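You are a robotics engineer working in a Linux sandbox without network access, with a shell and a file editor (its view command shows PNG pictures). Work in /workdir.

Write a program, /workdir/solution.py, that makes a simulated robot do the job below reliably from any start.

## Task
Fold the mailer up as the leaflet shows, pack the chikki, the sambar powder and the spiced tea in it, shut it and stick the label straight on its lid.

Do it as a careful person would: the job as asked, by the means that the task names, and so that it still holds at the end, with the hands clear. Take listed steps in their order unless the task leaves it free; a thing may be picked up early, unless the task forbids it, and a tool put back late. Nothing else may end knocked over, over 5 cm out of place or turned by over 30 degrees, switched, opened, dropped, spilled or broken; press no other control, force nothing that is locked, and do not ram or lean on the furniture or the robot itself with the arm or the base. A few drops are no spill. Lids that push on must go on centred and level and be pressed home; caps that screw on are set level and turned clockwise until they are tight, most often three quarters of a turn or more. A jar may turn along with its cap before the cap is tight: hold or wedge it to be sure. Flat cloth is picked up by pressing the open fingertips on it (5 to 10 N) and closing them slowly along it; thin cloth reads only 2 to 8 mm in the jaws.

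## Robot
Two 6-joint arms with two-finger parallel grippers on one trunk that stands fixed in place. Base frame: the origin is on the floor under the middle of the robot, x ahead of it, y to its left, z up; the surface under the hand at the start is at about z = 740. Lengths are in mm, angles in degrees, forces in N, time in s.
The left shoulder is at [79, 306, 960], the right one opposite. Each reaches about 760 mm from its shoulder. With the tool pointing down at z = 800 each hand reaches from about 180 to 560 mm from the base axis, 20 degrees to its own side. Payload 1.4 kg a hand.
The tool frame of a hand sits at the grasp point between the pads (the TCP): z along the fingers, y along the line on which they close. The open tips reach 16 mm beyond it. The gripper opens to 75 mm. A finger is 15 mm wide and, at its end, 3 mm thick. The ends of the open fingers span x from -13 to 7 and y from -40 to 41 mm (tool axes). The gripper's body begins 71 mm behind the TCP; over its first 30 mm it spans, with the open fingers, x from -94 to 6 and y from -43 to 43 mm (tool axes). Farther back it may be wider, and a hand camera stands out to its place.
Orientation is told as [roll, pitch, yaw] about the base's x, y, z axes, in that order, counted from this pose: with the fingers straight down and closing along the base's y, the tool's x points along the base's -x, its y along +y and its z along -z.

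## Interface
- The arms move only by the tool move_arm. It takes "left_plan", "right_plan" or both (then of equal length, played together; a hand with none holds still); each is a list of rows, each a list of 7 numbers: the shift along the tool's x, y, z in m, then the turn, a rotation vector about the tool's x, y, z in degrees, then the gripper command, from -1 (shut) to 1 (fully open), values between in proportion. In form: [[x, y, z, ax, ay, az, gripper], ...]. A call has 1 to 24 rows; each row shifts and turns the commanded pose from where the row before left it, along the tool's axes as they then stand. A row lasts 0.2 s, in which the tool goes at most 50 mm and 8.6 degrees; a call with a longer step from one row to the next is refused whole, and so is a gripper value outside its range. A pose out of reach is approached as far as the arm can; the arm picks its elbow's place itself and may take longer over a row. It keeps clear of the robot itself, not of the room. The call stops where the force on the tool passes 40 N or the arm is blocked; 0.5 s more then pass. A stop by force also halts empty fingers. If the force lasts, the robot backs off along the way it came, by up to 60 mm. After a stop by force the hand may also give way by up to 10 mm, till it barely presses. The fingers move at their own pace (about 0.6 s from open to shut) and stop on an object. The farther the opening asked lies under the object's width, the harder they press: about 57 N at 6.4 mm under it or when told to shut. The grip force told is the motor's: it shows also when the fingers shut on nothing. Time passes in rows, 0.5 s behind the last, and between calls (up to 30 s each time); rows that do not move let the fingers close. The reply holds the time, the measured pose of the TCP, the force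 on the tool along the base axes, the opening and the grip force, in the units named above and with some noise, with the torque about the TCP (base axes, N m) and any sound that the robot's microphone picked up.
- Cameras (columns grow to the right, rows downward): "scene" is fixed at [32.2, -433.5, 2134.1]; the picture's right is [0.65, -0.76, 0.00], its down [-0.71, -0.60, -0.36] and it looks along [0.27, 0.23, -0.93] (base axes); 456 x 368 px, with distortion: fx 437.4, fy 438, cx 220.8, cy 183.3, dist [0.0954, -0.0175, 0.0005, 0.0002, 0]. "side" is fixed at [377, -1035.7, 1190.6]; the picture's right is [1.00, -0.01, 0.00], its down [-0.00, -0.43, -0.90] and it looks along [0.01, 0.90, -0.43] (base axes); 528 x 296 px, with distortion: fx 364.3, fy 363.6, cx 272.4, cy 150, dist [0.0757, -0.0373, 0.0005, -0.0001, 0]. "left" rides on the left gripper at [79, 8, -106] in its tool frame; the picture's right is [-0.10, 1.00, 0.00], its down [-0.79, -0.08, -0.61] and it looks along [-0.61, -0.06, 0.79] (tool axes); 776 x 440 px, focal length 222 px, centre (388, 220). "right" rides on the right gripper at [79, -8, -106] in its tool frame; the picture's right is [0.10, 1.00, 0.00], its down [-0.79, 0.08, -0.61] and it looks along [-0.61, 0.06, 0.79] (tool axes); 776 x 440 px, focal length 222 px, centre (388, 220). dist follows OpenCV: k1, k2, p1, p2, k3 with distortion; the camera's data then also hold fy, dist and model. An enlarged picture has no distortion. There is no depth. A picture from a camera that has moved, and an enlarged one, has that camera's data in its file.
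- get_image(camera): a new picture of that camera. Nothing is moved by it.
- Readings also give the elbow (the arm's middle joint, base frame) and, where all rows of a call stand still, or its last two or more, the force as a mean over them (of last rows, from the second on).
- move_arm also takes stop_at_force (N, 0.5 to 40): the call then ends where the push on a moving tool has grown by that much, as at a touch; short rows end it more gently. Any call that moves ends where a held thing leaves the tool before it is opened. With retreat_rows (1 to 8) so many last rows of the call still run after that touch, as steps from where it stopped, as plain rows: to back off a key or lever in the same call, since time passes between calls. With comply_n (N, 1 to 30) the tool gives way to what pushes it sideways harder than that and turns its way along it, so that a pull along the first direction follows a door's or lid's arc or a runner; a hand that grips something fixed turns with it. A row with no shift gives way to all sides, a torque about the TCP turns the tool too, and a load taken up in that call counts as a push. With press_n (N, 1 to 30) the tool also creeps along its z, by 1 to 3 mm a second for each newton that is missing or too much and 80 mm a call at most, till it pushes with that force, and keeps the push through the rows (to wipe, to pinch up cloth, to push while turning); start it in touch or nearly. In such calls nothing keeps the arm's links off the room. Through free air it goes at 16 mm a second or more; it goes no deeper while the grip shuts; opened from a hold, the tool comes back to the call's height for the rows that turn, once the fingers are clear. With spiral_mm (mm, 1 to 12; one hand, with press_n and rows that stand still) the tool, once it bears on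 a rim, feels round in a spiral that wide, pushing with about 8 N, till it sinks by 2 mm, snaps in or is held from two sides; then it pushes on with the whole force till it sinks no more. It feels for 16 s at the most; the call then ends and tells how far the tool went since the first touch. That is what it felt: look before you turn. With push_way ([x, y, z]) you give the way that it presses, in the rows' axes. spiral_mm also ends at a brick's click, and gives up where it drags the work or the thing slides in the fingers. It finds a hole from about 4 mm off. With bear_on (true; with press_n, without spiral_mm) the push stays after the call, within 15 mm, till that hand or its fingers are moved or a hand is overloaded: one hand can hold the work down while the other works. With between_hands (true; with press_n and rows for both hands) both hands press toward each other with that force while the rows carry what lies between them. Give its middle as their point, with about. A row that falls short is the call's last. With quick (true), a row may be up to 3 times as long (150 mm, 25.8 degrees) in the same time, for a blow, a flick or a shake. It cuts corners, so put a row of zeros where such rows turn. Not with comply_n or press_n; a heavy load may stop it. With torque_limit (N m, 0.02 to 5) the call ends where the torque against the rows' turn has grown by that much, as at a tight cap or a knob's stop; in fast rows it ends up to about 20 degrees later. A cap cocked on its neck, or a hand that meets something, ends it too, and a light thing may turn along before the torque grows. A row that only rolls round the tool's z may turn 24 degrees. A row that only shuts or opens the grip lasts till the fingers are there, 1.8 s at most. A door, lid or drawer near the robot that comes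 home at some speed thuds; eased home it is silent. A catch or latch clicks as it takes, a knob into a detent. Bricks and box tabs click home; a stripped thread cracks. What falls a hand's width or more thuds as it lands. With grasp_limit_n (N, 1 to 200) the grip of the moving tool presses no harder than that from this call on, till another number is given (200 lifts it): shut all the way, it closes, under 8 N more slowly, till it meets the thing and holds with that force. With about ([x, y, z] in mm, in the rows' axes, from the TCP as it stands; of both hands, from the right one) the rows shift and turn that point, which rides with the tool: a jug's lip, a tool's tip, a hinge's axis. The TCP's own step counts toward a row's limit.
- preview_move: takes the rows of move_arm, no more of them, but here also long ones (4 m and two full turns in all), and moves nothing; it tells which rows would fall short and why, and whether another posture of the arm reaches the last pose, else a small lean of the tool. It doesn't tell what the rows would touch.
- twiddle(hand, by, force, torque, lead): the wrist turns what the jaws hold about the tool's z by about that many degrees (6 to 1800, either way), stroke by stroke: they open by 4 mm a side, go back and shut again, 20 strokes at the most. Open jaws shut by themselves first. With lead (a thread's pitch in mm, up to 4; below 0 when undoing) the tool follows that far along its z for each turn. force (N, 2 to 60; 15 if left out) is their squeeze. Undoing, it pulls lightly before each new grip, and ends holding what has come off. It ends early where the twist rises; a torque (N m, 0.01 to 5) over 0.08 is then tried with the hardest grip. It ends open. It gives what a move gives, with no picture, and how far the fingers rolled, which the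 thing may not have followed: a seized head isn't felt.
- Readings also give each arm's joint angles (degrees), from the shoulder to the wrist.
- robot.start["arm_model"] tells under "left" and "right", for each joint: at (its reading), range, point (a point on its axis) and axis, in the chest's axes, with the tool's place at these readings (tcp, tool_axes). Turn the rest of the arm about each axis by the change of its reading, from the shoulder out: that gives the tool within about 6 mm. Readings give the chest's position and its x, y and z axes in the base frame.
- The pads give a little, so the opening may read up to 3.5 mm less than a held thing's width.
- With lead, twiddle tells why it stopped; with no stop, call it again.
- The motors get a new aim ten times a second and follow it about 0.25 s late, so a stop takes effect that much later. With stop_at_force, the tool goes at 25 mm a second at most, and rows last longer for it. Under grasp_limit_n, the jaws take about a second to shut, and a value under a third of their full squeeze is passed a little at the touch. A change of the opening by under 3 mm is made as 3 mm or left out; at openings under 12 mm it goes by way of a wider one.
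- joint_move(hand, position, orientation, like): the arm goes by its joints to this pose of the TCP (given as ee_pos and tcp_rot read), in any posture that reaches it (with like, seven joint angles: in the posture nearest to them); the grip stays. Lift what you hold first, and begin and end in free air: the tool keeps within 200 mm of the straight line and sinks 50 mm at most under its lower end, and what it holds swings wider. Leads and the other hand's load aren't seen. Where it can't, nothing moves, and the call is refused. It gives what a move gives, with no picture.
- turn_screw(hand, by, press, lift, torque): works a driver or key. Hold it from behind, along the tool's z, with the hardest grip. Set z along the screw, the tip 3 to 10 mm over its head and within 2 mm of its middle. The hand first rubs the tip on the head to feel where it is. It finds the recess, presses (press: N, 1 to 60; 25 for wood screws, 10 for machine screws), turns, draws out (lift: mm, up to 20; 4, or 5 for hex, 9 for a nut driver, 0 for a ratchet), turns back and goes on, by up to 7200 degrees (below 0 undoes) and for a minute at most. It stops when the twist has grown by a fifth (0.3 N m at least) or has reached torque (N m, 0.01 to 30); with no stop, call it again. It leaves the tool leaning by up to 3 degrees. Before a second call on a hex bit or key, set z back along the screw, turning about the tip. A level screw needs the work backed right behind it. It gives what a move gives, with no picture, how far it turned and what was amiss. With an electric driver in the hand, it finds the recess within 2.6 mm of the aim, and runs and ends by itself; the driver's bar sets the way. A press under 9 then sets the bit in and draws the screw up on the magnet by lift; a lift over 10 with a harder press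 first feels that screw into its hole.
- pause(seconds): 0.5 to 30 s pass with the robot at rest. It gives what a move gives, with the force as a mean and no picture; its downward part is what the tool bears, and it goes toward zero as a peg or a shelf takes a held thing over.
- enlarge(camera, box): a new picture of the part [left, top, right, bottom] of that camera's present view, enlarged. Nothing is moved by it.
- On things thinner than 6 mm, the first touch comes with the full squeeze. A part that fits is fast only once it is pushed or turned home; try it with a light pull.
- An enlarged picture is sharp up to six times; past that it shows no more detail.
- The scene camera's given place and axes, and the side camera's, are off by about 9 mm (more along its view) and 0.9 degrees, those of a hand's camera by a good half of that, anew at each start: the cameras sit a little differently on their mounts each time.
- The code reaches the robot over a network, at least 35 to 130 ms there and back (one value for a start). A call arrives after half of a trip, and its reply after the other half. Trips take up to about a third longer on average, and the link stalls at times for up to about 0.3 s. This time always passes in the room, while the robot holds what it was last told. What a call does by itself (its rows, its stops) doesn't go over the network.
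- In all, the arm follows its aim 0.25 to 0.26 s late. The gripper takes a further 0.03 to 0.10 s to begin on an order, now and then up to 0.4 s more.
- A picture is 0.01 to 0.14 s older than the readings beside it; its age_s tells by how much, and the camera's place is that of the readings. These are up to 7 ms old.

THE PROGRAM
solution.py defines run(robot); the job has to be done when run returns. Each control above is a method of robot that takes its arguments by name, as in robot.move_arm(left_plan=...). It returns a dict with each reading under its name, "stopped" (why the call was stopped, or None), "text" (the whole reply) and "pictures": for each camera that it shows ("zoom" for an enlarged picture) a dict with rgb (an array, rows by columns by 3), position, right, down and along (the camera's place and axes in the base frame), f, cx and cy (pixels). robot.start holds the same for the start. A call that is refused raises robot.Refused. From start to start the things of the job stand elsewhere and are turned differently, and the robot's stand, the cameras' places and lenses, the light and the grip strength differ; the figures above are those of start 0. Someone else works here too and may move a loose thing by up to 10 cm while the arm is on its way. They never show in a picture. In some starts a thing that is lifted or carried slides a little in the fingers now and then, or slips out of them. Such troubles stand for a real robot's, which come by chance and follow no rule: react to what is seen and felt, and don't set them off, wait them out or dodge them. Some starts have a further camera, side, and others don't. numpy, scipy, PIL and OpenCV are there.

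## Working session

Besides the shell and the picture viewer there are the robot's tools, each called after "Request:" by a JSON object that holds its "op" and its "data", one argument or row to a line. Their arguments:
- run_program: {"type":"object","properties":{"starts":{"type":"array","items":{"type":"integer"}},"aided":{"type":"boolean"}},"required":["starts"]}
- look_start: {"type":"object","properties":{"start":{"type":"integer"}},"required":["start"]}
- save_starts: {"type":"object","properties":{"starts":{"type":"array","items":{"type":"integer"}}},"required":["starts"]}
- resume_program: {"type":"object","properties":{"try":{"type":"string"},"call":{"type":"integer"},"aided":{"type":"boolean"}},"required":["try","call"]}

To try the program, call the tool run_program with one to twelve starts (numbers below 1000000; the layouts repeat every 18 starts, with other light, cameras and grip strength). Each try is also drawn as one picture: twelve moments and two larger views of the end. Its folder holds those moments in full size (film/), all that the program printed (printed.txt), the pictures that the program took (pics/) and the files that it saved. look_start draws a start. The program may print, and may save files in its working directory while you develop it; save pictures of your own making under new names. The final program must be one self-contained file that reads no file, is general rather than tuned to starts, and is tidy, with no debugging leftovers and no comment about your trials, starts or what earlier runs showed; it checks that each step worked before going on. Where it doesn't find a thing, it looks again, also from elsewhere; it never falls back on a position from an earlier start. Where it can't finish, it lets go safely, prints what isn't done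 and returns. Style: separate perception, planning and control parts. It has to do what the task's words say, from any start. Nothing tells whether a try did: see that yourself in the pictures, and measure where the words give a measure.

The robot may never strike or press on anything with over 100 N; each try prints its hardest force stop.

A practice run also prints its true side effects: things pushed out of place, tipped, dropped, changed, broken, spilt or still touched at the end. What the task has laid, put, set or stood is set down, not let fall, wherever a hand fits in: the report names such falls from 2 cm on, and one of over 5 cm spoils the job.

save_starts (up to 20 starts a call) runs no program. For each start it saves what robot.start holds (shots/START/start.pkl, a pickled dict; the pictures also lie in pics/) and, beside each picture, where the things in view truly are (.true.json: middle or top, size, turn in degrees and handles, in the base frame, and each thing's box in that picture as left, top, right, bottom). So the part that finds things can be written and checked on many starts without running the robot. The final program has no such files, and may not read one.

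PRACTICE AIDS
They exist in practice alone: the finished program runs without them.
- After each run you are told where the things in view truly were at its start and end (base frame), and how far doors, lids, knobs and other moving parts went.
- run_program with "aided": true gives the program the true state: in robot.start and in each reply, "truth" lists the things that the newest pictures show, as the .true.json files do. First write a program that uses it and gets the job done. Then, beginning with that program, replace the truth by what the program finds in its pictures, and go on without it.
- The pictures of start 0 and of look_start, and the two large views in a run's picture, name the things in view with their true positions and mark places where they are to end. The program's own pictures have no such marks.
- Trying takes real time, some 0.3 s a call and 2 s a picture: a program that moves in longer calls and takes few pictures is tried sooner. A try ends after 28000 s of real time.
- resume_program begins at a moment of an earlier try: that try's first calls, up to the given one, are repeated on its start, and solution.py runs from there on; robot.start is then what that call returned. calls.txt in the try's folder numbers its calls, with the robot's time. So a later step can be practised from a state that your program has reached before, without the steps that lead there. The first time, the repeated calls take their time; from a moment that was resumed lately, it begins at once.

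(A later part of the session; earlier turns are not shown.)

```bash
cd /workdir; for d in runs/082_start*; do echo $d; grep -E "find|look R|Error" $d/log.txt | tail -5 | cut -c1-130; done
```

```text
runs/082_start0
    crew.ensure("finding the things", lambda: crew.scene.surveyed, lambda: survey(crew), 2)
    crew.ensure("finding the things", lambda: crew.scene.surveyed, lambda: survey(crew), 2)
    missing = scene.find_things(shots, CARTONS) if len(shots) > 2 else ["things"]
  File "solution.py", line 1089, in find_things
TypeError: can't multiply sequence by non-int of type 'numpy.bool'
runs/082_start1
    crew.ensure("finding the things", lambda: crew.scene.surveyed, lambda: survey(crew), 2)
    crew.ensure("finding the things", lambda: crew.scene.surveyed, lambda: survey(crew), 2)
    missing = scene.find_things(shots, CARTONS) if len(shots) > 2 else ["things"]
  File "solution.py", line 1089, in find_things
TypeError: can't multiply sequence by non-int of type 'numpy.bool'
runs/082_start12
    crew.ensure("finding the things", lambda: crew.scene.surveyed, lambda: survey(crew), 2)
    crew.ensure("finding the things", lambda: crew.scene.surveyed, lambda: survey(crew), 2)
    missing = scene.find_things(shots, CARTONS) if len(shots) > 2 else ["things"]
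  File "solution.py", line 1089, in find_things
TypeError: can't multiply sequence by non-int of type 'numpy.bool'
runs/082_start13
    crew.ensure("finding the things", lambda: crew.scene.surveyed, lambda: survey(crew), 2)
    crew.ensure("finding the things", lambda: crew.scene.surveyed, lambda: survey(crew), 2)
    missing = scene.find_things(shots, CARTONS) if len(shots) > 2 else ["things"]
  File "solution.py", line 1089, in find_things
TypeError: can't multiply sequence by non-int of type 'numpy.bool'
runs/082_start14
    crew.ensure("finding the things", lambda: crew.scene.surveyed, lambda: survey(crew), 2)
    crew.ensure("finding the things", lambda: crew.scene.surveyed, lambda: survey(crew), 2)
    missing = scene.find_things(shots, CARTONS) if len(shots) > 2 else ["things"]
  File "solution.py", line 1089, in find_things
TypeError: can't multiply sequence by non-int of type 'numpy.bool'
runs/082_start15
    crew.ensure("finding the things", lambda: crew.scene.surveyed, lambda: survey(crew), 2)
    crew.ensure("finding the things", lambda: crew.scene.surveyed, lambda: survey(crew), 2)
    missing = scene.find_things(shots, CARTONS) if len(shots) > 2 else ["things"]
  File "solution.py", line 1089, in find_things
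TypeError: can't multiply sequence by non-int of type 'numpy.bool'
runs/082_start16
    crew.ensure("finding the things", lambda: crew.scene.surveyed, lambda: survey(crew), 2)
    crew.ensure("finding the things", lambda: crew.scene.surveyed, lambda: survey(crew), 2)
    missing = scene.find_things(shots, CARTONS) if len(shots) > 2 else ["things"]
  File "solution.py", line 1089, in find_things
TypeError: can't multiply sequence by non-int of type 'numpy.bool'
runs/082_start2
    crew.ensure("finding the things", lambda: crew.scene.surveyed, lambda: survey(crew), 2)
    crew.ensure("finding the things", lambda: crew.scene.surveyed, lambda: survey(crew), 2)
    missing = scene.find_things(shots, CARTONS) if len(shots) > 2 else ["things"]
  File "solution.py", line 1089, in find_things
TypeError: can't multiply sequence by non-int of type 'numpy.bool'
runs/082_start3
    crew.ensure("finding the things", lambda: crew.scene.surveyed, lambda: survey(crew), 2)
    crew.ensure("finding the things", lambda: crew.scene.surveyed, lambda: survey(crew), 2)
    missing = scene.find_things(shots, CARTONS) if len(shots) > 2 else ["things"]
  File "solution.py", line 1089, in find_things
TypeError: can't multiply sequence by non-int of type 'numpy.bool'
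runs/082_start4
    crew.ensure("finding the things", lambda: crew.scene.surveyed, lambda: survey(crew), 2)
    crew.ensure("finding the things", lambda: crew.scene.surveyed, lambda: survey(crew), 2)
    missing = scene.find_things(shots, CARTONS) if len(shots) > 2 else ["things"]
  File "solution.py", line 1089, in find_things
TypeError: can't multiply sequence by non-int of type 'numpy.bool'
runs/082_start6
    crew.ensure("finding the things", lambda: crew.scene.surveyed, lambda: survey(crew), 2)
    crew.ensure("finding the things", lambda: crew.scene.surveyed, lambda: survey(crew), 2)
    missing = scene.find_things(shots, CARTONS) if len(shots) > 2 else ["things"]
  File "solution.py", line 1089, in find_things
TypeError: can't multiply sequence by non-int of type 'numpy.bool'
runs/082_start9
    crew.ensure("finding the things", lambda: crew.scene.surveyed, lambda: survey(crew), 2)
    crew.ensure("finding the things", lambda: crew.scene.surveyed, lambda: survey(crew), 2)
    missing = scene.find_things(shots, CARTONS) if len(shots) > 2 else ["things"]
  File "solution.py", line 1089, in find_things
TypeError: can't multiply sequence by non-int of type 'numpy.bool'
```

```bash
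cd /workdir; cat parts/50_control.py parts/55_crew.py parts/60_things.py
```

```text
# ============================================================================
# Control: the arms
# ============================================================================

def spaced(start, aims, step, turn):
    """The way through some aims, cut into rows of at most this step and turn."""
    rows = []
    for goal in aims:
        change = difference(start.tcp, goal.tcp)
        count = max(np.linalg.norm(change[:3]) / step, np.linalg.norm(change[3:]) / turn,
                    np.linalg.norm(goal.push - start.push) / 2.5, abs(goal.gap - start.gap) / max(step, 8), 0.1)
        count = int(np.ceil(count))
        rows += [start.toward(goal, (i + 1) / count) for i in range(count)]
        start = goal
    return rows


class Hand:
    """One arm: what it reads, what it was told, and where its fingers truly are."""

    FRICTION = vec(0.15, 0.4, 0.35, 0.2, 0.22, 0.15)  # how far each joint trails its command
    STIFFNESS = vec(80, 80, 80, 11, 11, 11) * 1000 * np.pi / 180  # N mm a degree

    def __init__(self, name, start):
        self.name, self.sign = name, 1 if name == "left" else -1
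        self.linkage = Linkage(start["arm_model"][name], np.array(start["chest position"]))
        self.read(start)
        self.errors = Errors(self.linkage, inverse(self.reading) @ camera_pose(start["pictures"][name]))
        self.restart(self.gap)
        self.trim = np.zeros(3)  # added to its aims, against what it was found to miss them by
        self.hold = self.load = None  # how it holds the mailer; points of what it carries, in the tool's frame

    def read(self, reply):
        self.reading = read_pose(reply[self.name + "_ee_pos"], reply[self.name + "_tcp_rot"])
        self.q = self.linkage.solve(self.reading)[0]
        self.force = np.array(reply[self.name + "_wrist_force"])
        self.gap = reply[self.name + "_finger_gap"]

    def restart(self, gap):
        """Takes the measured pose as the commanded one."""
        tcp = self.tcp
        self.aim = Aim(tcp[:3, 3], tcp[:3, :3], gap, (0, 0, 0))
        self.command, self.aim_q, self.lead, self.behind = self.reading, self.q, np.zeros(6), False

    def rebase(self):
        """Puts the aim where the standing command truly leads, after the errors have been estimated anew."""
        tcp = self.errors.true_tcp(self.aim_q)
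        self.aim = self.aim.but(place=apply(tcp, self.aim.on), rotation=tcp[:3, :3])

    @property
    def tcp(self):
        return self.errors.true_tcp(self.q)

    def camera(self):
        return self.tcp @ self.errors.true_mount()

    def balls(self):
        return arm_balls(self.errors, self.q, self.gap)

    def balls_at(self, aim):
        return arm_balls(self.errors, self.errors.reading_for(aim.tcp)[0], aim.gap)

    def margin(self, aim):
        return self.errors.reading_for(aim.tcp)[1]

    def row(self, aim):
        """The row that reaches an aim: each joint leads by its friction and by its share of the push."""
        q, _ = self.errors.reading_for(aim.tcp)
        self.lead = np.clip(self.lead + 3 * (q - self.aim_q), -self.FRICTION, self.FRICTION)
        _, points, axes = self.linkage.chain(q)
        strain = np.cross(axes, aim.place - points) @ aim.push / self.STIFFNESS
        limits = self.linkage.LIMITS
        command = self.linkage.forward(np.clip(q + self.lead + strain, limits[:, 0] + 0.7, limits[:, 1] - 0.7))
        step = difference(self.command, command)
        excess = max(np.linalg.norm(step[:3]) / 49, np.linalg.norm(step[3:]) / 8.4, 1)
        step, self.behind = step / excess, excess > 1
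        self.command, self.aim, self.aim_q = self.command @ nudge(step), aim, q
        return [*(step[:3] / 1000).tolist(), *step[3:].tolist(), float(np.clip(aim.gap / 37.5 - 1, -1, 1))]


class Motion:
    """Moves the hands along ways given as aims in the base frame."""

    def __init__(self, robot):
        self.robot = robot
        self.left, self.right = Hand("left", robot.start), Hand("right", robot.start)
        self.hands = (self.left, self.right)

    def take(self, reply):
        for hand in self.hands:
            hand.read(reply)
        self.reply = reply
        return reply

    def play(self, ways, **options):
        """Plays rows for one hand or both; tells why it stopped, if it did."""
        length = max(len(way) for way in ways.values())
        for start in range(0, length, 24):
            plans = {}
            for hand, way in ways.items():
                rows = (way + [way[-1]] * length)[start:min(length, start + 24)]
                plans[hand.name + "_plan"] = [hand.row(aim) for aim in rows]
            reply = self.take(self.robot.move_arm(**plans, **options))
            if reply["stopped"] or "now the measured one" in reply["text"]:
                for hand in self.hands if reply["stopped"] else ways:
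                    hand.restart(hand.aim.gap)
                return reply["stopped"] or "a pose was out of reach"
        if any(hand.behind for hand in ways):
            return self.play({hand: [hand.aim] * 3 for hand in ways}, **options)
        return None

    def go(self, hand, aims, step=35, turn=6, **options):
        return self.play({hand: spaced(hand.aim, aims, step, turn)}, **options)

    def travel(self, hand, postures, aim, **options):
        """Goes through these postures by the joints, so that the wrist never meets its stops, and ends at an aim."""
        frames = [hand.errors.true_tcp(q) for q in joint_way([hand.aim_q] + postures, 10)[:-1]]
        gaps = np.interp(np.linspace(0, 1, len(frames)), (0.3, 0.7), (hand.aim.gap, aim.gap))
        way = [Aim(frame[:3, 3], frame[:3, :3], gap, (0, 0, 0)) for frame, gap in zip(frames, gaps)]
        return self.go(hand, way + [aim], 45, 8, **options)

    def resync(self, hand):
        """Where the robot has led a hand off its way, takes it to the commanded pose; it must be in free air."""
        off = difference(hand.reading, hand.command)
        if np.linalg.norm(off[:3]) > 9 or np.linalg.norm(off[3:]) > 4:
            try:
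                self.take(self.robot.joint_move(hand=hand.name, position=hand.command[:3, 3].tolist(),
                                                orientation=[float(a) for a in told_angles(hand.command)]))
            except self.robot.Refused:
                hand.restart(hand.aim.gap)
                return "the arm doesn't get to its aim"
        return self.reply["stopped"]


# ============================================================================
# Control: what the two hands do in any step
# ============================================================================

VIEWS = [(310, 150, 0), (360, 300, 18), (400, 130, 25), (300, 400, 5)]  # x, y and pitch of the hands for an overview


class Trouble(Exception):
    """Something in a step didn't go as planned."""


class Unfinished(Exception):
    """A step couldn't be done."""


def require(condition, trouble):
    if not condition:
        raise Trouble(trouble)


class Crew:
    """The two hands at the mailer. Their aims are given in its frame."""

    def __init__(self, robot):
        self.robot, self.motion = robot, Motion(robot)
        self.left, self.right = self.hands = self.motion.hands
        self.scene = Scene(robot, self.hands)
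        self.frame, self.angles = self.scene.frame, self.scene.angles
        self.before, self.guesses = {}, []  # the mailer's shape before the present manoeuvre, and some that it may leave
        self.place = self.needed = None  # where the mailer is to lie, and the balls of the arms at work there
        self.carry = None  # the manoeuvre of a hand that holds a carton

    def other(self, hand):
        return self.right if hand is self.left else self.left

    def local(self, thing):
        """A pose or an aim of the base frame in the mailer's."""
        return thing.into(inverse(self.frame)) if isinstance(thing, Aim) else inverse(self.frame) @ thing

    def here(self, hand):
        """The aim that a hand stands at, without its push."""
        return self.local(hand.aim).moved(-hand.trim).pressing(0)

    def miss(self, hand, aim):
        return apply(self.local(hand.tcp), aim.on) - aim.place

    def wait(self, seconds):
        self.motion.take(self.robot.pause(seconds=seconds))

    # ---- moving

    def go(self, hand, *aims, gain=0.0, may_stop=False, **options):
        """Goes through some aims; a share of what the last is missed by is made up for from then on."""
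        way = [aim.moved(hand.trim).into(self.frame) for aim in aims]
        gap = arm_gap(self.other(hand).balls(), np.array([hand.balls_at(aim) for aim in way[::-3]]))
        require(may_stop or gap > -5, "the arms would meet")
        stop = self.motion.go(hand, way, **options)
        require(may_stop or not stop, stop)
        hand.trim = (hand.trim - gain * self.miss(hand, aims[-1])).clip(-30, 30) * (not stop)
        return stop

    def ease_off(self, hand, *aims, **options):
        """Goes back through some aims, and on the way stops making up for what was missed."""
        trim, hand.trim = hand.trim, np.zeros(3)
        self.go(hand, *[aim.moved(trim * part) for aim, part in zip(aims, np.linspace(1, 0, len(aims)))], **options)

    def together(self, ways, step=20, turn=5):
        """Both hands go through as many aims each, in step."""
        rows, last = {hand: [] for hand in ways}, {hand: hand.aim for hand in ways}
        for goals in zip(*ways.values()):
            goals = {hand: goal.moved(hand.trim).into(self.frame) for hand, goal in zip(ways, goals)}
            count = max(len(spaced(last[hand], [goal], step, turn)) for hand, goal in goals.items())
            for hand, goal in goals.items():
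                rows[hand] += [last[hand].toward(goal, (i + 1) / count) for i in range(count)]
            last = goals
        stop = self.motion.play(rows)
        require(not stop, stop)

    def grip(self, hand, aim, least=1.0, rows=4, **options):
        """Shuts the fingers, which must stop on something."""
        self.go(hand, *[aim] * rows, **options)
        require(hand.gap > least, "the fingers shut on nothing")

    def swing(self, hand, aim, make_way=True):
        """Goes to an aim through free air, round whatever is in the way."""
        self.release(hand)
        goal, other = aim.into(self.frame), self.other(hand)
        if make_way:
            self.make_way(other, hand.balls_at(goal))
        room = Room(self.frame, self.angles, self.scene.blocks(), other.balls())
        way, _ = route(room, hand.errors, hand.aim_q, hand.errors.reading_for(goal.tcp)[0],
                       max(goal.gap, hand.gap), hand.load)
        hand.trim = np.zeros(3)
        options = {"grasp_limit_n": 200} if hand.load is None else {}
        stop = self.motion.travel(hand, way, goal, **options) or self.motion.resync(hand)
        require(not stop, stop)

    def make_way(self, hand, balls):
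        if hand.hold is None and arm_gap(hand.balls(), balls) < 40:
            self.park(hand, balls)

    def park(self, hand, balls=None):
        """Takes a hand to its own side of the mailer, from where its camera sees it, and clear of some balls."""
        x, y = self.frame[:2, 3]
        room = Room(self.frame, self.angles, self.scene.blocks(), self.other(hand).balls() if balls is None else balls)
        aims = [Aim((np.clip(x - 10, 320, 400), hand.sign * (np.clip(hand.sign * y + 230, 200, 400) + out), 875 + up),
                    rot(EX * hand.sign * -15) @ stance(90 * hand.sign), hand.aim.gap)
                for out, up in ((0, 0), (60, 30), (130, 50), (220, 60), (300, 60))]
        self.swing(hand, self.local(max(aims, key=lambda aim: min(room.gap(hand.balls_at(aim)), 45))), make_way=False)

    # ---- looking

    def look(self, hand, guesses=()):
        require(self.scene.look(hand, guesses) is not False, "the mailer isn't where it was")

    def approach(self, hand, aim):
        """Swings to an aim, given as a function, and looks; again if what it depends on has moved."""
        for _ in range(3):
            goal = aim().into(self.frame)
            self.swing(hand, aim())
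            self.look(hand)
            if np.linalg.norm(aim().into(self.frame).place - goal.place) < 15:
                return
        raise Trouble("the mailer keeps moving")

    def inspect(self, hand, expected, spread=8):
        """Looks at what a manoeuvre has done to some creases; from farther off too if they don't show."""
        guesses = between(self.before, expected, (0, 0.35, 0.7, 1.3))
        self.scene.expect(expected, spread)
        self.motion.resync(hand)
        if not self.scene.look(hand, guesses) or min(map(self.scene.belief.spread, expected)) > 0.6 * spread:
            self.park(hand)
            self.look(hand, guesses)

    def overview(self, x, y, pitch):
        """Shots of both cameras from high above the table."""
        for hand in self.hands:
            goal = Aim((x, hand.sign * y, 988), rot(EY * -pitch) @ FINGERS_DOWN, 75 if hand.load is None else 0)
            self.swing(hand, self.local(goal), make_way=False)
        return [self.scene.snap(hand) for hand in self.hands]

    # ---- holding the mailer

    def choose(self, manoeuvre, other_arm=None):
        ease = manoeuvre.choose(self.frame, self.scene.blocks(), other_arm)
        require(ease > -0.7, "there is no room for the hand")
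        return ease

    def engage(self, manoeuvre, holder=None, force=17, other_arm=None):
        """Readies a manoeuvre: its hand is freed, and the other one holds the mailer or keeps out of the way."""
        self.choose(manoeuvre, other_arm)
        self.release(manoeuvre.hand)
        other, sweep, shapes = self.other(manoeuvre.hand), manoeuvre.sweep(self.frame), manoeuvre.shapes()
        self.before, self.guesses = dict(self.angles), between(self.angles, shapes[-1], np.linspace(0, 1, 7))
        if holder is None:
            self.release(other)
            self.make_way(other, sweep)
        elif not self.still_holds(holder, sweep, shapes):
            self.release(other)
            holder.changes = shapes
            self.choose(holder, sweep)
            self.take_hold(holder, force)
        return manoeuvre

    def still_holds(self, holder, sweep, shapes):
        """Whether a hand holds the mailer in this way already, and can stay through a manoeuvre."""
        hand = holder.hand
        rooms = [Room(self.frame, {**self.angles, **shape}, (), sweep, holder.touched) for shape in shapes]
        return (type(hand.hold) is type(holder) and hand.hold.touched == holder.touched
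                and all(min(room.eases(hand.balls(), holder.working).values()) > 0.5 for room in rooms))

    def take_hold(self, holder, force):
        take = {Press: self.press, Straddle: self.straddle, EarGrip: self.hold_ear, WallGrip: self.hold_wall}
        take[type(holder)](holder.hand, holder, force)
        holder.hand.hold = holder

    def press(self, hand, press, force):
        aim = press.aim()
        if aim.place[2] > 10:
            self.approach(hand, lambda: aim.backed(35))
        else:
            self.swing(hand, aim.backed(35))
        self.go(hand, aim.moved(EZ * 8), gain=0.8)
        self.go(hand, aim, aim.pressing(force), step=4)

    def straddle(self, hand, straddle, force):
        self.approach(hand, lambda: straddle.aim(-45, 115, 75))
        self.go(hand, straddle.aim(-45, 40, 75), step=30)
        self.go(hand, straddle.aim(-50, 8, 75), straddle.aim(-52, 0, 75, 3), step=8)
        self.go(hand, straddle.aim(-57, 0, 30, 3), *[straddle.aim(-59, 0, 0, 3)] * 3, straddle.aim(-59, 0, 0, force),
                step=15)
        require(hand.gap > 1, "the fingers shut on nothing")
        self.scene.expect({"base": 0}, 1, 6)

    def hold_ear(self, hand, grip, force):
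        self.approach(hand, lambda: grip.aim(22, 50))
        self.go(hand, grip.aim(22, 30), gain=0.8)
        self.go(hand, grip.aim(22), gain=0.5)
        self.grip(hand, grip.aim(0))
        way = zip(np.linspace(self.angles[grip.wall], 91, 6), np.linspace(3, force, 6))
        self.go(hand, *[grip.aim(0, 0, {grip.wall: angle}).pressing(share) for angle, share in way])
        self.scene.expect({grip.wall: 90}, 2)

    def hold_wall(self, hand, grip, force):
        self.approach(hand, lambda: grip.aim(32, 50))
        self.go(hand, grip.aim(32, 32), gain=0.8)
        self.go(hand, grip.aim(32), gain=0.5)
        self.grip(hand, grip.aim(0), 5)
        self.go(hand, grip.aim(0).pressing(force))

    def release(self, hand):
        if hand.hold is not None:
            self.withdraw(hand, hand.hold.leeway)

    def withdraw(self, hand, distance):
        """Ends a hand's push, lets go of the mailer if it grips it, and draws back along its fingers."""
        aim, hand.hold = self.here(hand), None
        way = [aim]
        if hand.load is None and hand.gap > aim.gap + 0.8:
            aim = aim.but(gap=min(hand.gap + 22, 75))
            way += [aim] * 3
        self.go(hand, *way, aim.moved(EZ * 2), aim.moved(EZ * 5), aim.moved(EZ * 5).backed(distance), may_stop=True)

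    # ---- checking

    def attempt(self, what, action):
        try:
            action()
        except Trouble as trouble:
            print(f"{what}: {trouble}")
            self.recover()

    def ensure(self, what, done, action, tries=3, enough=None):
        """Acts till a step is seen to be done. If it never is, goes on only if what was reached is enough."""
        for _ in range(tries):
            if done():
                return
            self.attempt(what, action)
        if not (enough or done)():
            raise Unfinished(what)

    def stand_clear(self):
        """Takes both hands off whatever they touch, and to the sides."""
        for hand in sorted(self.hands, key=lambda each: each.hold is not None):
            room = Room(self.frame, self.angles, self.scene.blocks())
            if hand.hold is not None or room.gap(hand.balls()) < 12:
                self.withdraw(hand, 70)
        for hand in self.hands:
            try:
                self.park(hand)
            except Trouble:
                self.withdraw(hand, 50)

    def recover(self):
        """Stands clear, and looks at the mailer afresh."""
        self.stand_clear()
        self.scene.belief.loosen(10, 4, [2] + [8] * (len(NAMES) - 1))
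        if not all([self.scene.look(hand, self.guesses) for hand in self.hands]):
            try:
                self.scene.seek_mailer(self.overview(*VIEWS[0]), self.scene.belief.values[3] + np.r_[-60:61:4], 200)
            except Trouble:
                self.stand_clear()


# ============================================================================
# Control: finding things, moving cartons, and bringing the mailer to its place
# ============================================================================

def survey(crew):
    """Finds the mailer and the other things, from further views as long as one is missing."""
    scene, shots, missing = crew.scene, [], ["mailer"]
    for view in VIEWS:
        new = crew.overview(*view)
        if "mailer" in missing and not scene.seek_mailer(new, np.r_[-180:180:4], 350):
            continue
        for shot in new if shots else ():
            scene.fit(shot)
        shots += new
        missing = scene.find_things(shots, CARTONS) if len(shots) > 2 else ["things"]
        if not missing:
            break
    require(not missing, "not found: " + ", ".join(missing))
    for hand in crew.hands:
        calibrate(crew, hand)
    scene.find_things(shots, CARTONS)
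    scene.surveyed = True


def calibrate(crew, hand):
    """Looks at the blank from several postures, from which the arm's own errors come out."""
    foot, shots = hand.linkage.foot * (1, 1, 0), []
    toward = crew.frame[:3, 3] * (1, 1, 0) - foot
    spot = foot + unit(toward) * min(np.linalg.norm(toward), 420) + EZ * crew.frame[2, 3]
    for height, pitch, lean, turn in ((55, 0, 0, 0), (80, 0, -25, -90), (80, -25, 15, -30)):
        rotation = (rot(EZ * (heading(toward) + 45 * hand.sign)) @ rot(EY * pitch) @ rot(EX * lean * hand.sign)
                    @ rot(EZ * turn * hand.sign))
        crew.swing(hand, crew.local(Aim(spot + EZ * height, rotation @ FINGERS_DOWN, 75)))
        crew.scene.look(hand)
        shots.append(crew.scene.shot)
    crew.scene.learn_fingertips(hand, shots)
    crew.park(hand)


def seek_carton(crew, name):
    """Finds a carton that has been dropped or moved."""
    for view in VIEWS:
        if crew.scene.find_carton([shot.colours() for shot in crew.overview(*view)], name, tumbled=True):
            return
    raise Unfinished(f"finding the {name}")


def pick_up(crew, name, targets):
    """targets: a function that gives, for a hand, the poses in the mailer's frame where it may set the carton down."""
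    scene = crew.scene
    for _ in range(3):
        block = scene.cartons[name]
        ways = [Carry(hand, crew.angles, block.size, crew.local(block.frame), targets(hand)) for hand in crew.hands]
        ease, carry = best_of(ways, crew.frame, scene.blocks(but=name))
        require(ease > -0.5, "no hand reaches it")
        hand = carry.hand
        crew.release(crew.other(hand))
        crew.make_way(crew.other(hand), carry.sweep(crew.frame))
        crew.swing(hand, carry.take(carry.source, 55).but(gap=75))
        scene.look(hand)
        if not scene.sharpen_carton(name):
            seek_carton(crew, name)
        elif remoteness(block.frame, scene.cartons[name].frame) < 40:
            break
    else:
        raise Trouble("it keeps moving")
    source = crew.local(scene.cartons[name].frame)
    crew.go(hand, carry.take(source, 28), gain=0.8)
    crew.go(hand, carry.take(source), gain=0.5, step=15)
    del scene.cartons[name]
    crew.grip(hand, carry.take(source).but(gap=0), block.size[1] - 8, rows=6, grasp_limit_n=28)
    hand.load, crew.carry = carry.load(), carry
    crew.go(hand, *[carry.take(source, up).but(gap=0) for up in (10, 60)])


def set_down(crew, in_box):
    carry, hand = crew.carry, crew.carry.hand
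    crew.swing(hand, carry.put(0, 95 if in_box else 55))
    if in_box:
        crew.look(hand)
        crew.go(hand, carry.put(0, 70), gain=0.8)
    require(hand.gap > carry.size[1] - 8, "it has slipped out")
    crew.go(hand, carry.put(0, 28), gain=0.8, step=20)
    crew.go(hand, carry.put(0), step=8, may_stop=True)
    hand.load, free = None, crew.here(hand).but(gap=hand.gap + 6)
    crew.go(hand, *[free] * 4, free.backed(18), step=8, may_stop=True)
    crew.go(hand, free.backed(30), free.but(gap=free.gap - 10).backed(60), free.backed(100), grasp_limit_n=200)


def move_carton(crew, name, targets, in_box=False):
    """Carries a carton to a target, from wherever it is now, and sees where it has come to lie."""
    scene = crew.scene
    try:
        if crew.carry is None:
            if name not in scene.cartons:
                return seek_carton(crew, name)
            pick_up(crew, name, targets)
        hand, target = crew.carry.hand, crew.carry.variant[4]
        set_down(crew, in_box)
    finally:
        if crew.carry and (crew.carry.hand.load is None or crew.carry.hand.gap < crew.carry.size[1] - 8):
            crew.carry.hand.load = crew.carry = None
    scene.expect({}, 0)
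    scene.look(hand)
    if not scene.find_carton([scene.shot.colours()], name, (crew.frame @ target)[:3, 3]):
        seek_carton(crew, name)


def clear_ground(crew, frames, balls):
    """Moves aside the cartons that lie where the mailer is to go, or the arms."""
    scene, ground = crew.scene, crew.scene.ground
    free = needed_ground(ground, frames, crew.angles, np.concatenate([balls, crew.needed]))
    for name in [name for name in CARTONS if name not in scene.packed]:
        def clear():
            block = scene.cartons.get(name)
            return block and free[tuple(ground.cell(apply(block.frame, CORNERS * block.size)).T)].min() > 0

        def spots(hand):
            return [crew.local(spot) for spot in spare_spots(ground, free, hand, scene.blocks(but=name))]

        crew.ensure(f"moving the {name} aside", clear, lambda: move_carton(crew, name, spots), 5,
                    lambda: crew.carry is None)


def shove(crew, nudges):
    """Both hands push the flat blank along by its notches."""
    move = nudges[0].move
    for nudge_ in nudges:
        crew.swing(nudge_.hand, nudge_.aim(0, 16, 50))
    before = crew.frame.copy()
    for hand in crew.hands:
        crew.look(hand)
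    require(remoteness(before, crew.frame) < 25, "the mailer has moved")
    for each in nudges:
        crew.go(each.hand, each.aim(0, 16, 10), gain=0.8)
    crew.together({each.hand: [each.aim(0, 16), each.aim(0, 16).pressing(3)] for each in nudges}, step=10)
    parts, ways = np.linspace(0, 1, 2 + int(remoteness(np.eye(4), move) / 10)), {}
    for each in nudges:
        aims = [each.aim(0, 16)] + [each.aim(part) for part in parts]
        ahead = [unit(b.place - a.place + 1e-6) for a, b in zip(aims, aims[1:])]
        ways[each.hand] = [aim.but(push=1.5 * way - 3 * EZ) for aim, way in zip(aims, ahead + ahead[-1:])]
    try:
        crew.together(ways)
        crew.together({each.hand: [each.aim(1, 0, 2), each.aim(1, 4, 12), each.aim(1, 4, 70)] for each in nudges})
    finally:
        crew.scene.place_mailer(crew.frame @ move, 12, 4)
    for hand in crew.hands:
        crew.look(hand)


def drag(crew, grip, goal):
    """One hand pulls the mailer along by a wall."""
    hand = grip.hand
    crew.engage(grip)
    crew.take_hold(grip, 1)
    aim, move = crew.here(hand).pressing(1), crew.local(goal)
    for parts in (np.linspace(0, 1, 6)[1:], [1]):
        crew.go(hand, *[aim.into(blend(np.eye(4), move, part)) for part in parts], step=15, gain=vec(0.8, 0.8, 0))
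    crew.scene.place_mailer(goal, 6, 2)
    crew.release(hand)
    crew.look(hand)


def bring_nearer(crew):
    """Gets the mailer nearer to its place, in the way that its present shape allows."""
    scene, goal = crew.scene, crew.place
    way = [blend(crew.frame, goal, part) for part in np.linspace(0, 1, 6)]
    if crew.angles["front"] < 60:
        nudges = plan_shove(crew.hands, crew.frame, goal, scene.ground, scene.fixed())
        require(nudges, "there is no way to shove it")
        way += [crew.frame @ blend(np.eye(4), nudges[0].move, part) for part in (0.5, 1)]
        before = crew.frame.copy()
        clear_ground(crew, way, np.concatenate([each.sweep(crew.frame) for each in nudges]))
        require(remoteness(before, crew.frame) < 25, "the mailer has moved")
        shove(crew, nudges)
    else:
        grips = [WallGrip(hand, crew.angles) for hand in crew.hands if rolled(crew.angles, -hand.sign)]
        grips = grips or [Straddle(hand, crew.angles) for hand in crew.hands]
        grip = max(grips, key=lambda each: min(each.choose(frame, scene.fixed()) for frame in (goal, crew.frame)))
        clear_ground(crew, way, grip.sweep(crew.frame))
        drag(crew, grip, goal)


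def keep_place(crew, slack=45):
    """Sees to it that the mailer lies at its place, and no carton in the way."""
    crew.ensure("bringing the mailer within reach", lambda: remoteness(crew.frame, crew.place) < slack,
                lambda: bring_nearer(crew), 6, lambda: remoteness(crew.frame, crew.place) < 100)
    clear_ground(crew, [crew.frame], crew.needed)


def move_for(crew, steps, depth):
    """Chooses the place for some steps, and brings the mailer there."""
    scene = crew.scene
    crew.place = choose_place(steps, crew.frame.copy(), crew.angles, scene.ground, scene.fixed(), depth)
    crew.needed = np.concatenate([best_of(each, crew.place, scene.fixed())[1].sweep(crew.place) for each in steps])
    keep_place(crew, 22)
```

```bash
cd /workdir; cat parts/62_walls.py parts/64_lid.py parts/70_job.py
```

```text
# ============================================================================
# Control: folding the walls
# ============================================================================

def rolled(angles, side):
    return angles["outer", side] > 82 and sum(angles[name] for name in strip(side)) > 255


def start_panel(crew, hand, name):
    """Bends a flat panel so far that a finger gets at it."""
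    lever = crew.engage(Lever(hand, crew.angles, name))
    aim, wide, tight, force = lever.aim, min(lever.span + 7, 75), lever.span - 14, 19
    crew.approach(hand, lambda: aim(0, wide, wide, up=30))
    crew.go(hand, aim(0, wide, wide, up=10), gain=vec(0.7, 0.7, 0))
    crew.go(hand, aim(0, wide, wide), aim(0, wide, wide, 6, pinning=0), aim(0, wide, wide, force, pinning=0.55), step=4)
    crew.grip(hand, aim(0, lever.span, tight, force, pinning=0.6), lever.span - 8, rows=6, grasp_limit_n=14)
    span, tilts, hand.trim = hand.gap, np.linspace(0, lever.top, int(lever.top / 3) + 2)[1:], np.zeros(3)
    crew.go(hand, aim(0, span, tight, force, pinning=0.8, pull=lever.pull),
            *[aim(tilt, span, tight, force, pull=lever.pull) for tilt in tilts])
    crew.wait(lever.hold)
    tilt, free = lever.top / 2 + 4, min(hand.gap + 10, 75)
    crew.go(hand, aim(tilt, span, tight, force, pull=lever.pull / 2), aim(tilt, span, free, 0.7 * force),
            aim(tilt, span, free, 6), aim(tilt, span, free, up=8), aim(0, span, free, up=60), step=20, grasp_limit_n=200)
    crew.scene.expect({}, 0, 5)
    crew.inspect(hand, dict.fromkeys([name] + ["base"] * (name == "back"), 0.3 * (lever.top - 7)), 7)


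def fold_front(crew):
    hand, angles = crew.right, crew.angles
    holder = Press(crew.left, angles, [(x, 85, CARD) for x in (-20, -50)], ["table"] + NAMES,
                   [stance(180, lean) for lean in (-40, -30, -20)], 75)
    push = crew.engage(PushOver(hand, angles), holder)

    def at_edge(drive=0, load=0.0, out=0, up=0):
        return push.aim(angles["front"], min(push.WIDTH * sind(angles["front"]), 22), drive, load, out, up)

    def driving(angle):
        over = np.interp(angle, (50, 90), (min(push.WIDTH * sind(start), 22), 18))
        return push.aim(angle, over, np.interp(angle, (10, 30, 60, 90), (6, 4, 1, 0)))

    crew.approach(hand, lambda: at_edge(out=14, up=40))
    start = angles["front"]
    crew.go(hand, at_edge(out=12, up=10), gain=0.8)
    crew.go(hand, at_edge(out=12), at_edge(out=12).pressing(2), step=5)
    if start < 40:
        crew.go(hand, at_edge().but(push=(0, 3, -2)), at_edge(5, 0.3), step=4)
    stops = [start] + [angle for angle in (30, 50, 70, 90, 108, 124, 136) if angle > start + 5] + [push.TOP] * 2
    for a, b in zip(stops, stops[1:]):
        crew.go(hand, *map(driving, np.linspace(a, b, 5)[1:]), gain=0.6)
    crew.wait(5)
    crew.ease_off(hand, *[push.aim(90 + (push.TOP - 90) * part, 18, 0, part) for part in np.linspace(1, 0, 5)])
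    crew.go(hand, push.aim(80, 18, 0, 0), push.aim(80, 18, 0, 0, up=50))
    crew.scene.expect({("front ear", side): -12 for side in SIDES}, 8)
    crew.inspect(hand, {"front": spring_back(push.TOP)}, 6)


def fold_back(crew):
    scene, angles = crew.scene, crew.angles
    _, lift = best_of([LiftBack(hand, angles) for hand in crew.hands], crew.frame, scene.blocks())
    hand, bias = lift.hand, 0.0
    crew.engage(lift, Straddle(crew.other(hand), angles), 16)

    def lead(start, end, slant, load=1.0, gain=0.7):
        """Leads the wall to a shape, sees with the other hand's camera how far it falls short, and tells that."""
        nonlocal bias
        aims = [lift.aim(shape, slant, 0, load) for shape in np.linspace(start, end, 5)[1:]]
        crew.go(hand, *aims)
        require(hand.gap > 1, "the wing has slipped out")
        back, lid = (placed(name, lift.shape(*end))[:3, 2] for name in ("back", "lid"))
        twist = turn_of(crew.local(hand.tcp)[:3, :3] @ aims[-1].rotation.T)[0]
        felt = end[0] + np.degrees((crew.miss(hand, aims[-1]) - lid * np.radians(twist) * 48) @ back / 62.7)
        scene.expect_lid(felt + bias, end[0] + end[1] + twist, {lift.wing: end[2]})
        if scene.look(crew.other(hand)):
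            bias = angles["back"] - felt
        hand.trim += gain * back * np.radians(end[0] - angles["back"]) * 62.7
        return end[0] - angles["back"]

    scene.expect({name: angles[name] for name in ("back", "lid")}, 5)
    crew.approach(hand, lambda: lift.ready(55).moved(EZ * 10))
    crew.go(hand, lift.ready(44), gain=0.8)
    crew.go(hand, lift.ready(), gain=0.8)
    now, slant = (angles["back"], angles["lid"], lift.FOLD), lift.variant[0]
    for index, shapes in enumerate(lift.lifts):
        if index:
            crew.wait(2)
            hand.trim *= 0.3
            lead(now, (spring_back(now[0]) + 2, now[1] / 2, lift.FOLD), slant, 0.2, 0)
            now, hand.trim = (angles["back"] - 2, angles["lid"], lift.FOLD), np.zeros(3)
            slants = np.r_[slant, np.linspace(slant, lift.variant[index], 5), lift.variant[index]]
            crew.go(hand, *[lift.aim(now, each, 14, 0) for each in slants])
        slant = lift.variant[index]
        crew.grip(hand, lift.aim(now, slant, 0, 0), rows=3)
        for shape in shapes:
            short, now = lead(now, shape, slant), shape
    for _ in range(3):
        short = lead(now, now, slant) if abs(short) > 2 else short
    crew.wait(5)
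    crew.ease_off(hand, *[lift.aim(each[:3], slant, 0, each[3]) for each in np.linspace((*now, 1), (*lift.END, 0), 8)])
    crew.go(hand, *[lift.aim(lift.END, slant, 30, 0)] * 2, lift.aim(lift.END, slant, 30, 0, 50))
    scene.expect({lift.wing: 10}, 8)
    crew.inspect(hand, {"back": lift.END[0] - 6, "lid": lift.END[1]})


def fold_ear(crew, hand, name):
    side, angles = -hand.sign, crew.angles
    holder = Press(crew.other(hand), angles, [(-side * 140, y, CARD) for y in (-40, 0, 40)], ["table"] + strip(-side))
    fold = crew.engage(EarFold(hand, angles, name), holder)

    def bent(angle, gap=0, out=0):
        return fold.aim(gap, out, fold.shape(angle))

    crew.approach(hand, lambda: fold.ready(20, 50))
    crew.go(hand, fold.ready(20, 35), gain=0.8)
    crew.go(hand, fold.ready(20), gain=0.5, step=20)
    crew.grip(hand, fold.ready(0), rows=3)
    crew.go(hand, *map(bent, np.linspace(angles[name] + 12, fold.TOP, 24)[1:]), turn=7)
    axis = placed(fold.wall, fold.shape(0))[:3, :3] @ PANELS[name].axis
    lag = turn_of(bent(fold.TOP).rotation @ crew.local(hand.tcp)[:3, :3].T) @ axis
    crew.go(hand, *[bent(fold.TOP + lag.clip(0, 15))] * 4)
    crew.wait(4)
    rest = spring_back(fold.TOP) + 2
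    crew.go(hand, *map(bent, np.linspace(fold.TOP, rest, 9)[1:]), turn=7)
    crew.go(hand, *[bent(rest, 20)] * 3, bent(rest, 20, 50))
    crew.inspect(hand, {name: rest})


def side_holder(crew, hand, rolling):
    """How the other hand holds the mailer while this one works on its side wall."""
    other, side, angles = crew.other(hand), -hand.sign, crew.angles
    if rolled(angles, -side):
        return WallGrip(other, angles), 12
    if rolling:
        return EarGrip(other, angles, ("back ear", -side)), 14
    return Press(other, angles, [(-side * x, y, CARD) for x in (10, 40) for y in (-15, 15)], ["table", "base"]), 17


def raise_side(crew, hand):
    scoop = crew.engage(Scoop(hand, crew.angles), *side_holder(crew, hand, False))

    def way(a, b):
        return [scoop.aim(scoop.shape(*each)) for each in np.linspace(a, b, 5)[1:]]

    crew.approach(hand, lambda: scoop.under(255, 40))
    crew.go(hand, scoop.under(245, 10), gain=0.8)
    crew.go(hand, scoop.under(242, 2), gain=0.6)
    deepest, held = scoop.under(218, 2), scoop.aim(scoop.shape(*scoop.WAY[0]))
    crew.go(hand, scoop.under(228, 1), deepest.but(push=-EX * scoop.side), step=6)
    crew.go(hand, *[deepest.toward(held, part) for part in (0.25, 0.5, 0.75)])
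    crew.grip(hand, held, rows=3)
    for a, b in zip(scoop.WAY, scoop.WAY[1:]):
        crew.go(hand, *way(a, b), gain=0.5, step=20)
    crew.wait(3)
    crew.go(hand, *way(scoop.WAY[-1], scoop.END), step=20)
    rest = scoop.shape(*scoop.END)
    crew.go(hand, *[scoop.aim(rest, 25)] * 3, scoop.aim(rest, 25, 45))
    crew.inspect(hand, rest, 7)


def roll_side(crew, hand):
    roll = crew.engage(Roll(hand, crew.angles), *side_holder(crew, hand, True))
    crew.approach(hand, lambda: roll.ready(25))
    crew.go(hand, roll.ready(12), gain=0.8)
    for angle, lean, outer in roll.way():
        crew.go(hand, roll.aim(angle, lean, outer), gain=0.5 if angle < 200 else vec(0, 0, 0.5), step=10)
    crew.grip(hand, roll.aim(*roll.WAY[-1]).on_point((0, 0, 16)).but(gap=0), 5)
    crew.wait(2)
    crew.withdraw(hand, 75)
    crew.inspect(hand, dict.fromkeys(strip(roll.side), 90), 4)


def seat_side(crew, hand):
    """Presses a rolled wall down, so that its tabs are home in their slots."""
    side = -hand.sign
    press = Press(hand, crew.angles, [(side * WALL_X, -15, WALL_TOP)], walls(side))
    crew.engage(press)
    crew.take_hold(press, 12)
    crew.release(hand)
    crew.inspect(hand, dict.fromkeys(strip(side), 90), 4)


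# ============================================================================
# Control: closing the lid and labelling it
# ============================================================================

def wall_holder(crew, hand):
    side = -hand.sign
    return Press(hand, crew.angles, [(side * 95.5, y, WALL_TOP) for y in (0, -20, -40)], walls(side))


def load_holder(crew, hand):
    """A hand bears on the carton in the middle of the box, out of the way of the wings."""
    block = min(crew.scene.packed.values(), key=lambda each: abs(each.frame[0, 3]))
    top = apply(block.frame, EZ * block.size[2]) * (1, 0, 1)
    return Press(hand, crew.angles, [top + (-hand.sign * x, y, 0) for x in (0, 12) for y in (-15, 0)], ["base"])


def fold_on_lid(crew, fold, holder, hold):
    """Folds a wing or the flap, or only stands the lid up."""
    hand, angles = fold.hand, crew.angles
    crew.engage(fold, holder, 15)

    def ready(gap, out=0):
        return fold.aim(angles["lid"], angles[fold.name], gap, out)

    crew.approach(hand, lambda: ready(34, 42))
    crew.go(hand, ready(34, 35), gain=0.8)
    crew.go(hand, ready(34), gain=0.5, step=20)
    crew.grip(hand, ready(0), rows=3)
    way, (lid, rest) = fold.way(), fold.end()
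    for part in (way[0:3], way[2:5], way[4:7]):
        shapes = [shape for a, b in zip(part, part[1:]) for shape in np.linspace(a, b, 5)[1:]]
        crew.go(hand, *[fold.aim(*shape) for shape in shapes], gain=0.3, turn=7)
    crew.wait(hold)
    crew.go(hand, *[fold.aim(*shape) for shape in np.linspace(way[-1], (fold.leave, rest), 9)[1:]], turn=7)
    crew.wait(3)
    crew.go(hand, fold.aim(lid, rest), *[fold.aim(lid, rest, 34)] * 3, fold.aim(lid, rest, 34, 40))
    crew.inspect(hand, {fold.name: rest, "lid": lid}, 7)


def raise_lid(crew):
    _, fold = best_of([LidRaise(hand, crew.angles) for hand in crew.hands], crew.frame, crew.scene.blocks())
    fold_on_lid(crew, fold, wall_holder(crew, crew.other(fold.hand)), 0.5)


def fold_wing(crew, hand):
    fold_on_lid(crew, LidFold(hand, crew.angles, ("wing", -hand.sign)), load_holder(crew, crew.other(hand)), 2)


def fold_flap(crew):
    fold_on_lid(crew, LidFold(crew.right, crew.angles, "flap"), wall_holder(crew, crew.left), 3)


def roll_wing(crew, hand):
    roll = crew.engage(WingRoll(hand, crew.angles), load_holder(crew, crew.other(hand)), 15)
    crew.approach(hand, lambda: roll.ready(35))
    crew.go(hand, roll.ready(), gain=0.8)
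    lid, stops = crew.angles["lid"], [crew.angles[roll.wing]] + roll.way() + [roll.TOP]
    for a, b in zip(stops, stops[1:]):
        crew.go(hand, *[roll.aim(roll.shape(angle, lid)) for angle in np.linspace(a, b, 4)[1:]], gain=0.6, step=8)
    crew.wait(4)
    free = roll.aim(roll.shape(88, lid), load=0)
    crew.ease_off(hand, roll.aim(roll.shape(roll.TOP, lid)), roll.aim(roll.shape(135, lid), load=0.5),
                  roll.aim(roll.shape(120, lid), load=0, gap=60), step=15)
    crew.go(hand, free, free.moved((roll.side * 50, 0, 20)), step=15)
    crew.inspect(hand, {roll.wing: 91}, 6)


def shut_lid(crew):
    hand = crew.right
    shut = crew.engage(Shut(hand, crew.angles), wall_holder(crew, crew.left), 15)
    crew.approach(hand, lambda: shut.ready(25))
    crew.go(hand, shut.ready(10), gain=0.8)
    for aim, _ in shut.way():
        crew.go(hand, aim, gain=0.4, step=5)
    crew.go(hand, shut.press(80, 85, 1.4), gain=0.5, step=8)
    crew.go(hand, shut.press(90, 95, 1.4), shut.press(90, 95, 3), step=4)
    crew.wait(4)
    crew.go(hand, shut.press(90, 95, 0), shut.press(90, 95, 0, 70))
    crew.release(crew.left)
    crew.scene.expect({"flap": 92}, 3, 4)
    crew.inspect(hand, {"lid": 88}, 6)


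def label_presser(crew, hand, y):
    stances = [stance(90 + hand.sign * turn, -hand.sign * lean, -15) for turn in (45, 70, 90) for lean in (15, 25)]
    return Press(hand, crew.angles, [apply(LABEL_ON_LID, (0, y, 0))], ["lid", "flap"], stances)


def take_label(crew):
    """Pinches the label's free end and peels it off the feeder; gives the manoeuvre."""
    scene = crew.scene

    def source():
        return crew.local(scene.feeder @ LABEL_ON_FEEDER)

    _, stick = best_of([Stick(hand, crew.angles, source()) for hand in crew.hands], crew.frame, scene.blocks())
    hand, pin = stick.hand, label_presser(crew, crew.other(stick.hand), 28)
    crew.choose(pin)
    crew.engage(stick, other_arm=pin.sweep(crew.frame))
    crew.approach(hand, lambda: stick.grip(40, 35, 10).into(source()))
    label, share = scene.find_label(scene.feeder @ LABEL_ON_FEEDER)
    require(share > 0.3, "the label isn't on its feeder")
    label = crew.local(label)
    crew.go(hand, stick.grip(26, 25).into(label), gain=0.8)
    crew.go(hand, stick.grip(26).into(label), gain=0.8, step=10)
    crew.go(hand, *[stick.grip(0).into(label)] * 5)
    hand.load = stick.load()
    crew.go(hand, *[stick.grip(0, 0, up).moved(EY * y).into(label) for up, y in ((10, 1), (25, 5), (45, 12), (70, 12))],
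            step=5)
    return stick


def lay_label(crew, stick):
    """Lowers the label from its far end on; the other hand pins that end while the fingers slide off the near one."""
    hand, other = stick.hand, crew.other(stick.hand)
    pin = label_presser(crew, other, 28)
    crew.choose(pin, np.array([hand.balls_at(stick.lay(up).into(crew.frame)) for up in (20, 12)]))
    crew.swing(other, pin.aim().moved((-other.sign * 20, 17, 50)).but(gap=75))
    crew.look(other)
    crew.swing(hand, stick.lay(58).moved(EZ * 25), make_way=False)
    for up in (12, 6):
        crew.go(hand, stick.lay(58).moved(EZ * up), gain=0.8)
    for up in (54, 45, 32, 20):
        crew.go(hand, stick.lay(up), gain=0.5, step=4)
    for up in (35, 10):
        crew.go(other, pin.aim().moved(EZ * up), gain=0.8)
    crew.go(other, pin.aim(), pin.aim().pressing(8), step=4)
    other.hold, hand.load = pin, None
    crew.go(hand, stick.lay(12), *[stick.lay(12, 12)] * 4)
    crew.go(hand, stick.lay(12, 12, 20), step=3)
    crew.go(hand, stick.lay(12, 12, 50), step=6)
    crew.park(hand)


def smooth_label(crew, hand):
    """Presses the label on, from its far end to its near one."""
    for y in (0, -20, -36):
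        aim = label_presser(crew, hand, y)
        crew.choose(aim)
        aim = aim.aim()
        crew.go(hand, crew.here(hand), crew.here(hand).moved(EZ * 14), aim.moved(EZ * 14), step=12)
        crew.go(hand, aim, aim.pressing(8), step=4)
    crew.release(hand)


def stick_label(crew):
    stick = take_label(crew)
    lay_label(crew, stick)
    smooth_label(crew, crew.other(stick.hand))
    crew.scene.expect({}, 0)
    crew.approach(stick.hand, lambda: Aim((0, -20, WALL_TOP + 60), stance(-90), 75))
    label, share = crew.scene.find_label(crew.frame @ LABEL_ON_LID, 10, 12)
    crew.scene.label = crew.local(label) if share > 0.4 else None


# ============================================================================
# The job, in the leaflet's order
# ============================================================================

def fold(crew, what, name, wanted, enough, action, *arguments):
    """Repeats an action, with the mailer at its place, till a crease stands at the wanted angle."""
    def act():
        keep_place(crew)
        action(crew, *arguments)

    crew.ensure(what, lambda: crew.angles[name] > wanted, act, 3, lambda: crew.angles[name] > enough)


def find_everything(crew):
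    crew.ensure("finding the things", lambda: crew.scene.surveyed, lambda: survey(crew), 2)


def fold_front_and_back(crew):
    move_for(crew, foresee_walls(*crew.hands), 95)
    for hand in (crew.right, crew.left):
        fold(crew, "starting a side wall", ("inner", -hand.sign), 7, 4, start_panel, hand, ("inner", -hand.sign))
    fold(crew, "starting the front wall", "front", 8, 5, start_panel, crew.right, "front")
    fold(crew, "folding the front wall", "front", 80, 70, fold_front)
    fold(crew, "starting the back wall", "back", 9, 6, start_panel, crew.left, "back")
    fold(crew, "folding the back wall", "back", 66, 56, fold_back)


def fold_ears(crew):
    for hand in (crew.right, crew.left):
        for name in ears(-hand.sign):
            fold(crew, "folding an ear", name, 74, 64, fold_ear, hand, name)


def fold_sides(crew):
    for hand in (crew.right, crew.left):
        side = -hand.sign

        def roll():
            fold(crew, "raising a side wall", ("outer", side), 35, 25, raise_side, hand)
            roll_side(crew, hand)

        crew.ensure("rolling a side wall", lambda: rolled(crew.angles, side), roll)
    for hand in crew.hands:
        crew.attempt("seating a side wall", lambda: seat_side(crew, hand))


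def pack_cartons(crew):
    scene = crew.scene
    move_for(crew, foresee_lid(*crew.hands, crew.angles), 50)
    for name in BERTHS:
        def packed():
            block = scene.cartons.get(name)
            if block and (np.abs(crew.local(block.frame)[:2, 3]) < (85, 50)).all():
                scene.packed[name] = Block(shifted(crew.local(scene.cartons.pop(name).frame), EZ * CARD), block.size)
            return name in scene.packed

        def targets(_):
            return berths(name, scene.cartons[name].size, scene.packed.values())

        crew.ensure(f"packing the {name}", packed, lambda: move_carton(crew, name, targets, in_box=True), 8)


def close_lid(crew):
    fold(crew, "raising the lid", "lid", -10, -20, raise_lid)
    for hand in (crew.right, crew.left):
        fold(crew, "folding a wing", ("wing", -hand.sign), 45, 25, fold_wing, hand)
        fold(crew, "folding a wing on", ("wing", -hand.sign), 85, 80, roll_wing, hand)
    fold(crew, "folding the flap", "flap", 52, 42, fold_flap)
    fold(crew, "shutting the lid", "lid", 83, 80, shut_lid)


def label_lid(crew):
    crew.ensure("sticking the label on", lambda: crew.scene.label is not None, lambda: stick_label(crew), 2)
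    skew = wrap(heading(crew.scene.label[:, 0]), 180)
    if abs(skew) > 5:
        raise Unfinished(f"the label is {abs(skew):.0f} degrees askew")


STEPS = {"find the things": find_everything, "fold the front and back walls": fold_front_and_back,
         "fold the ears": fold_ears, "fold the side walls": fold_sides, "pack the cartons": pack_cartons,
         "shut the lid": close_lid, "stick the label straight on the lid": label_lid}


def run(robot):
    crew, left_to_do = Crew(robot), list(STEPS)
    try:
        while left_to_do:
            STEPS[left_to_do[0]](crew)
            left_to_do.pop(0)
    except Unfinished as what:
        print(f"Failed: {what}. Not done: {'; '.join(left_to_do)}.")
    if crew.carry is not None:
        crew.carry.variant = (*crew.carry.variant[:4], crew.carry.source)
        crew.attempt("putting a carton back", lambda: set_down(crew, in_box=False))
    crew.stand_clear()
```

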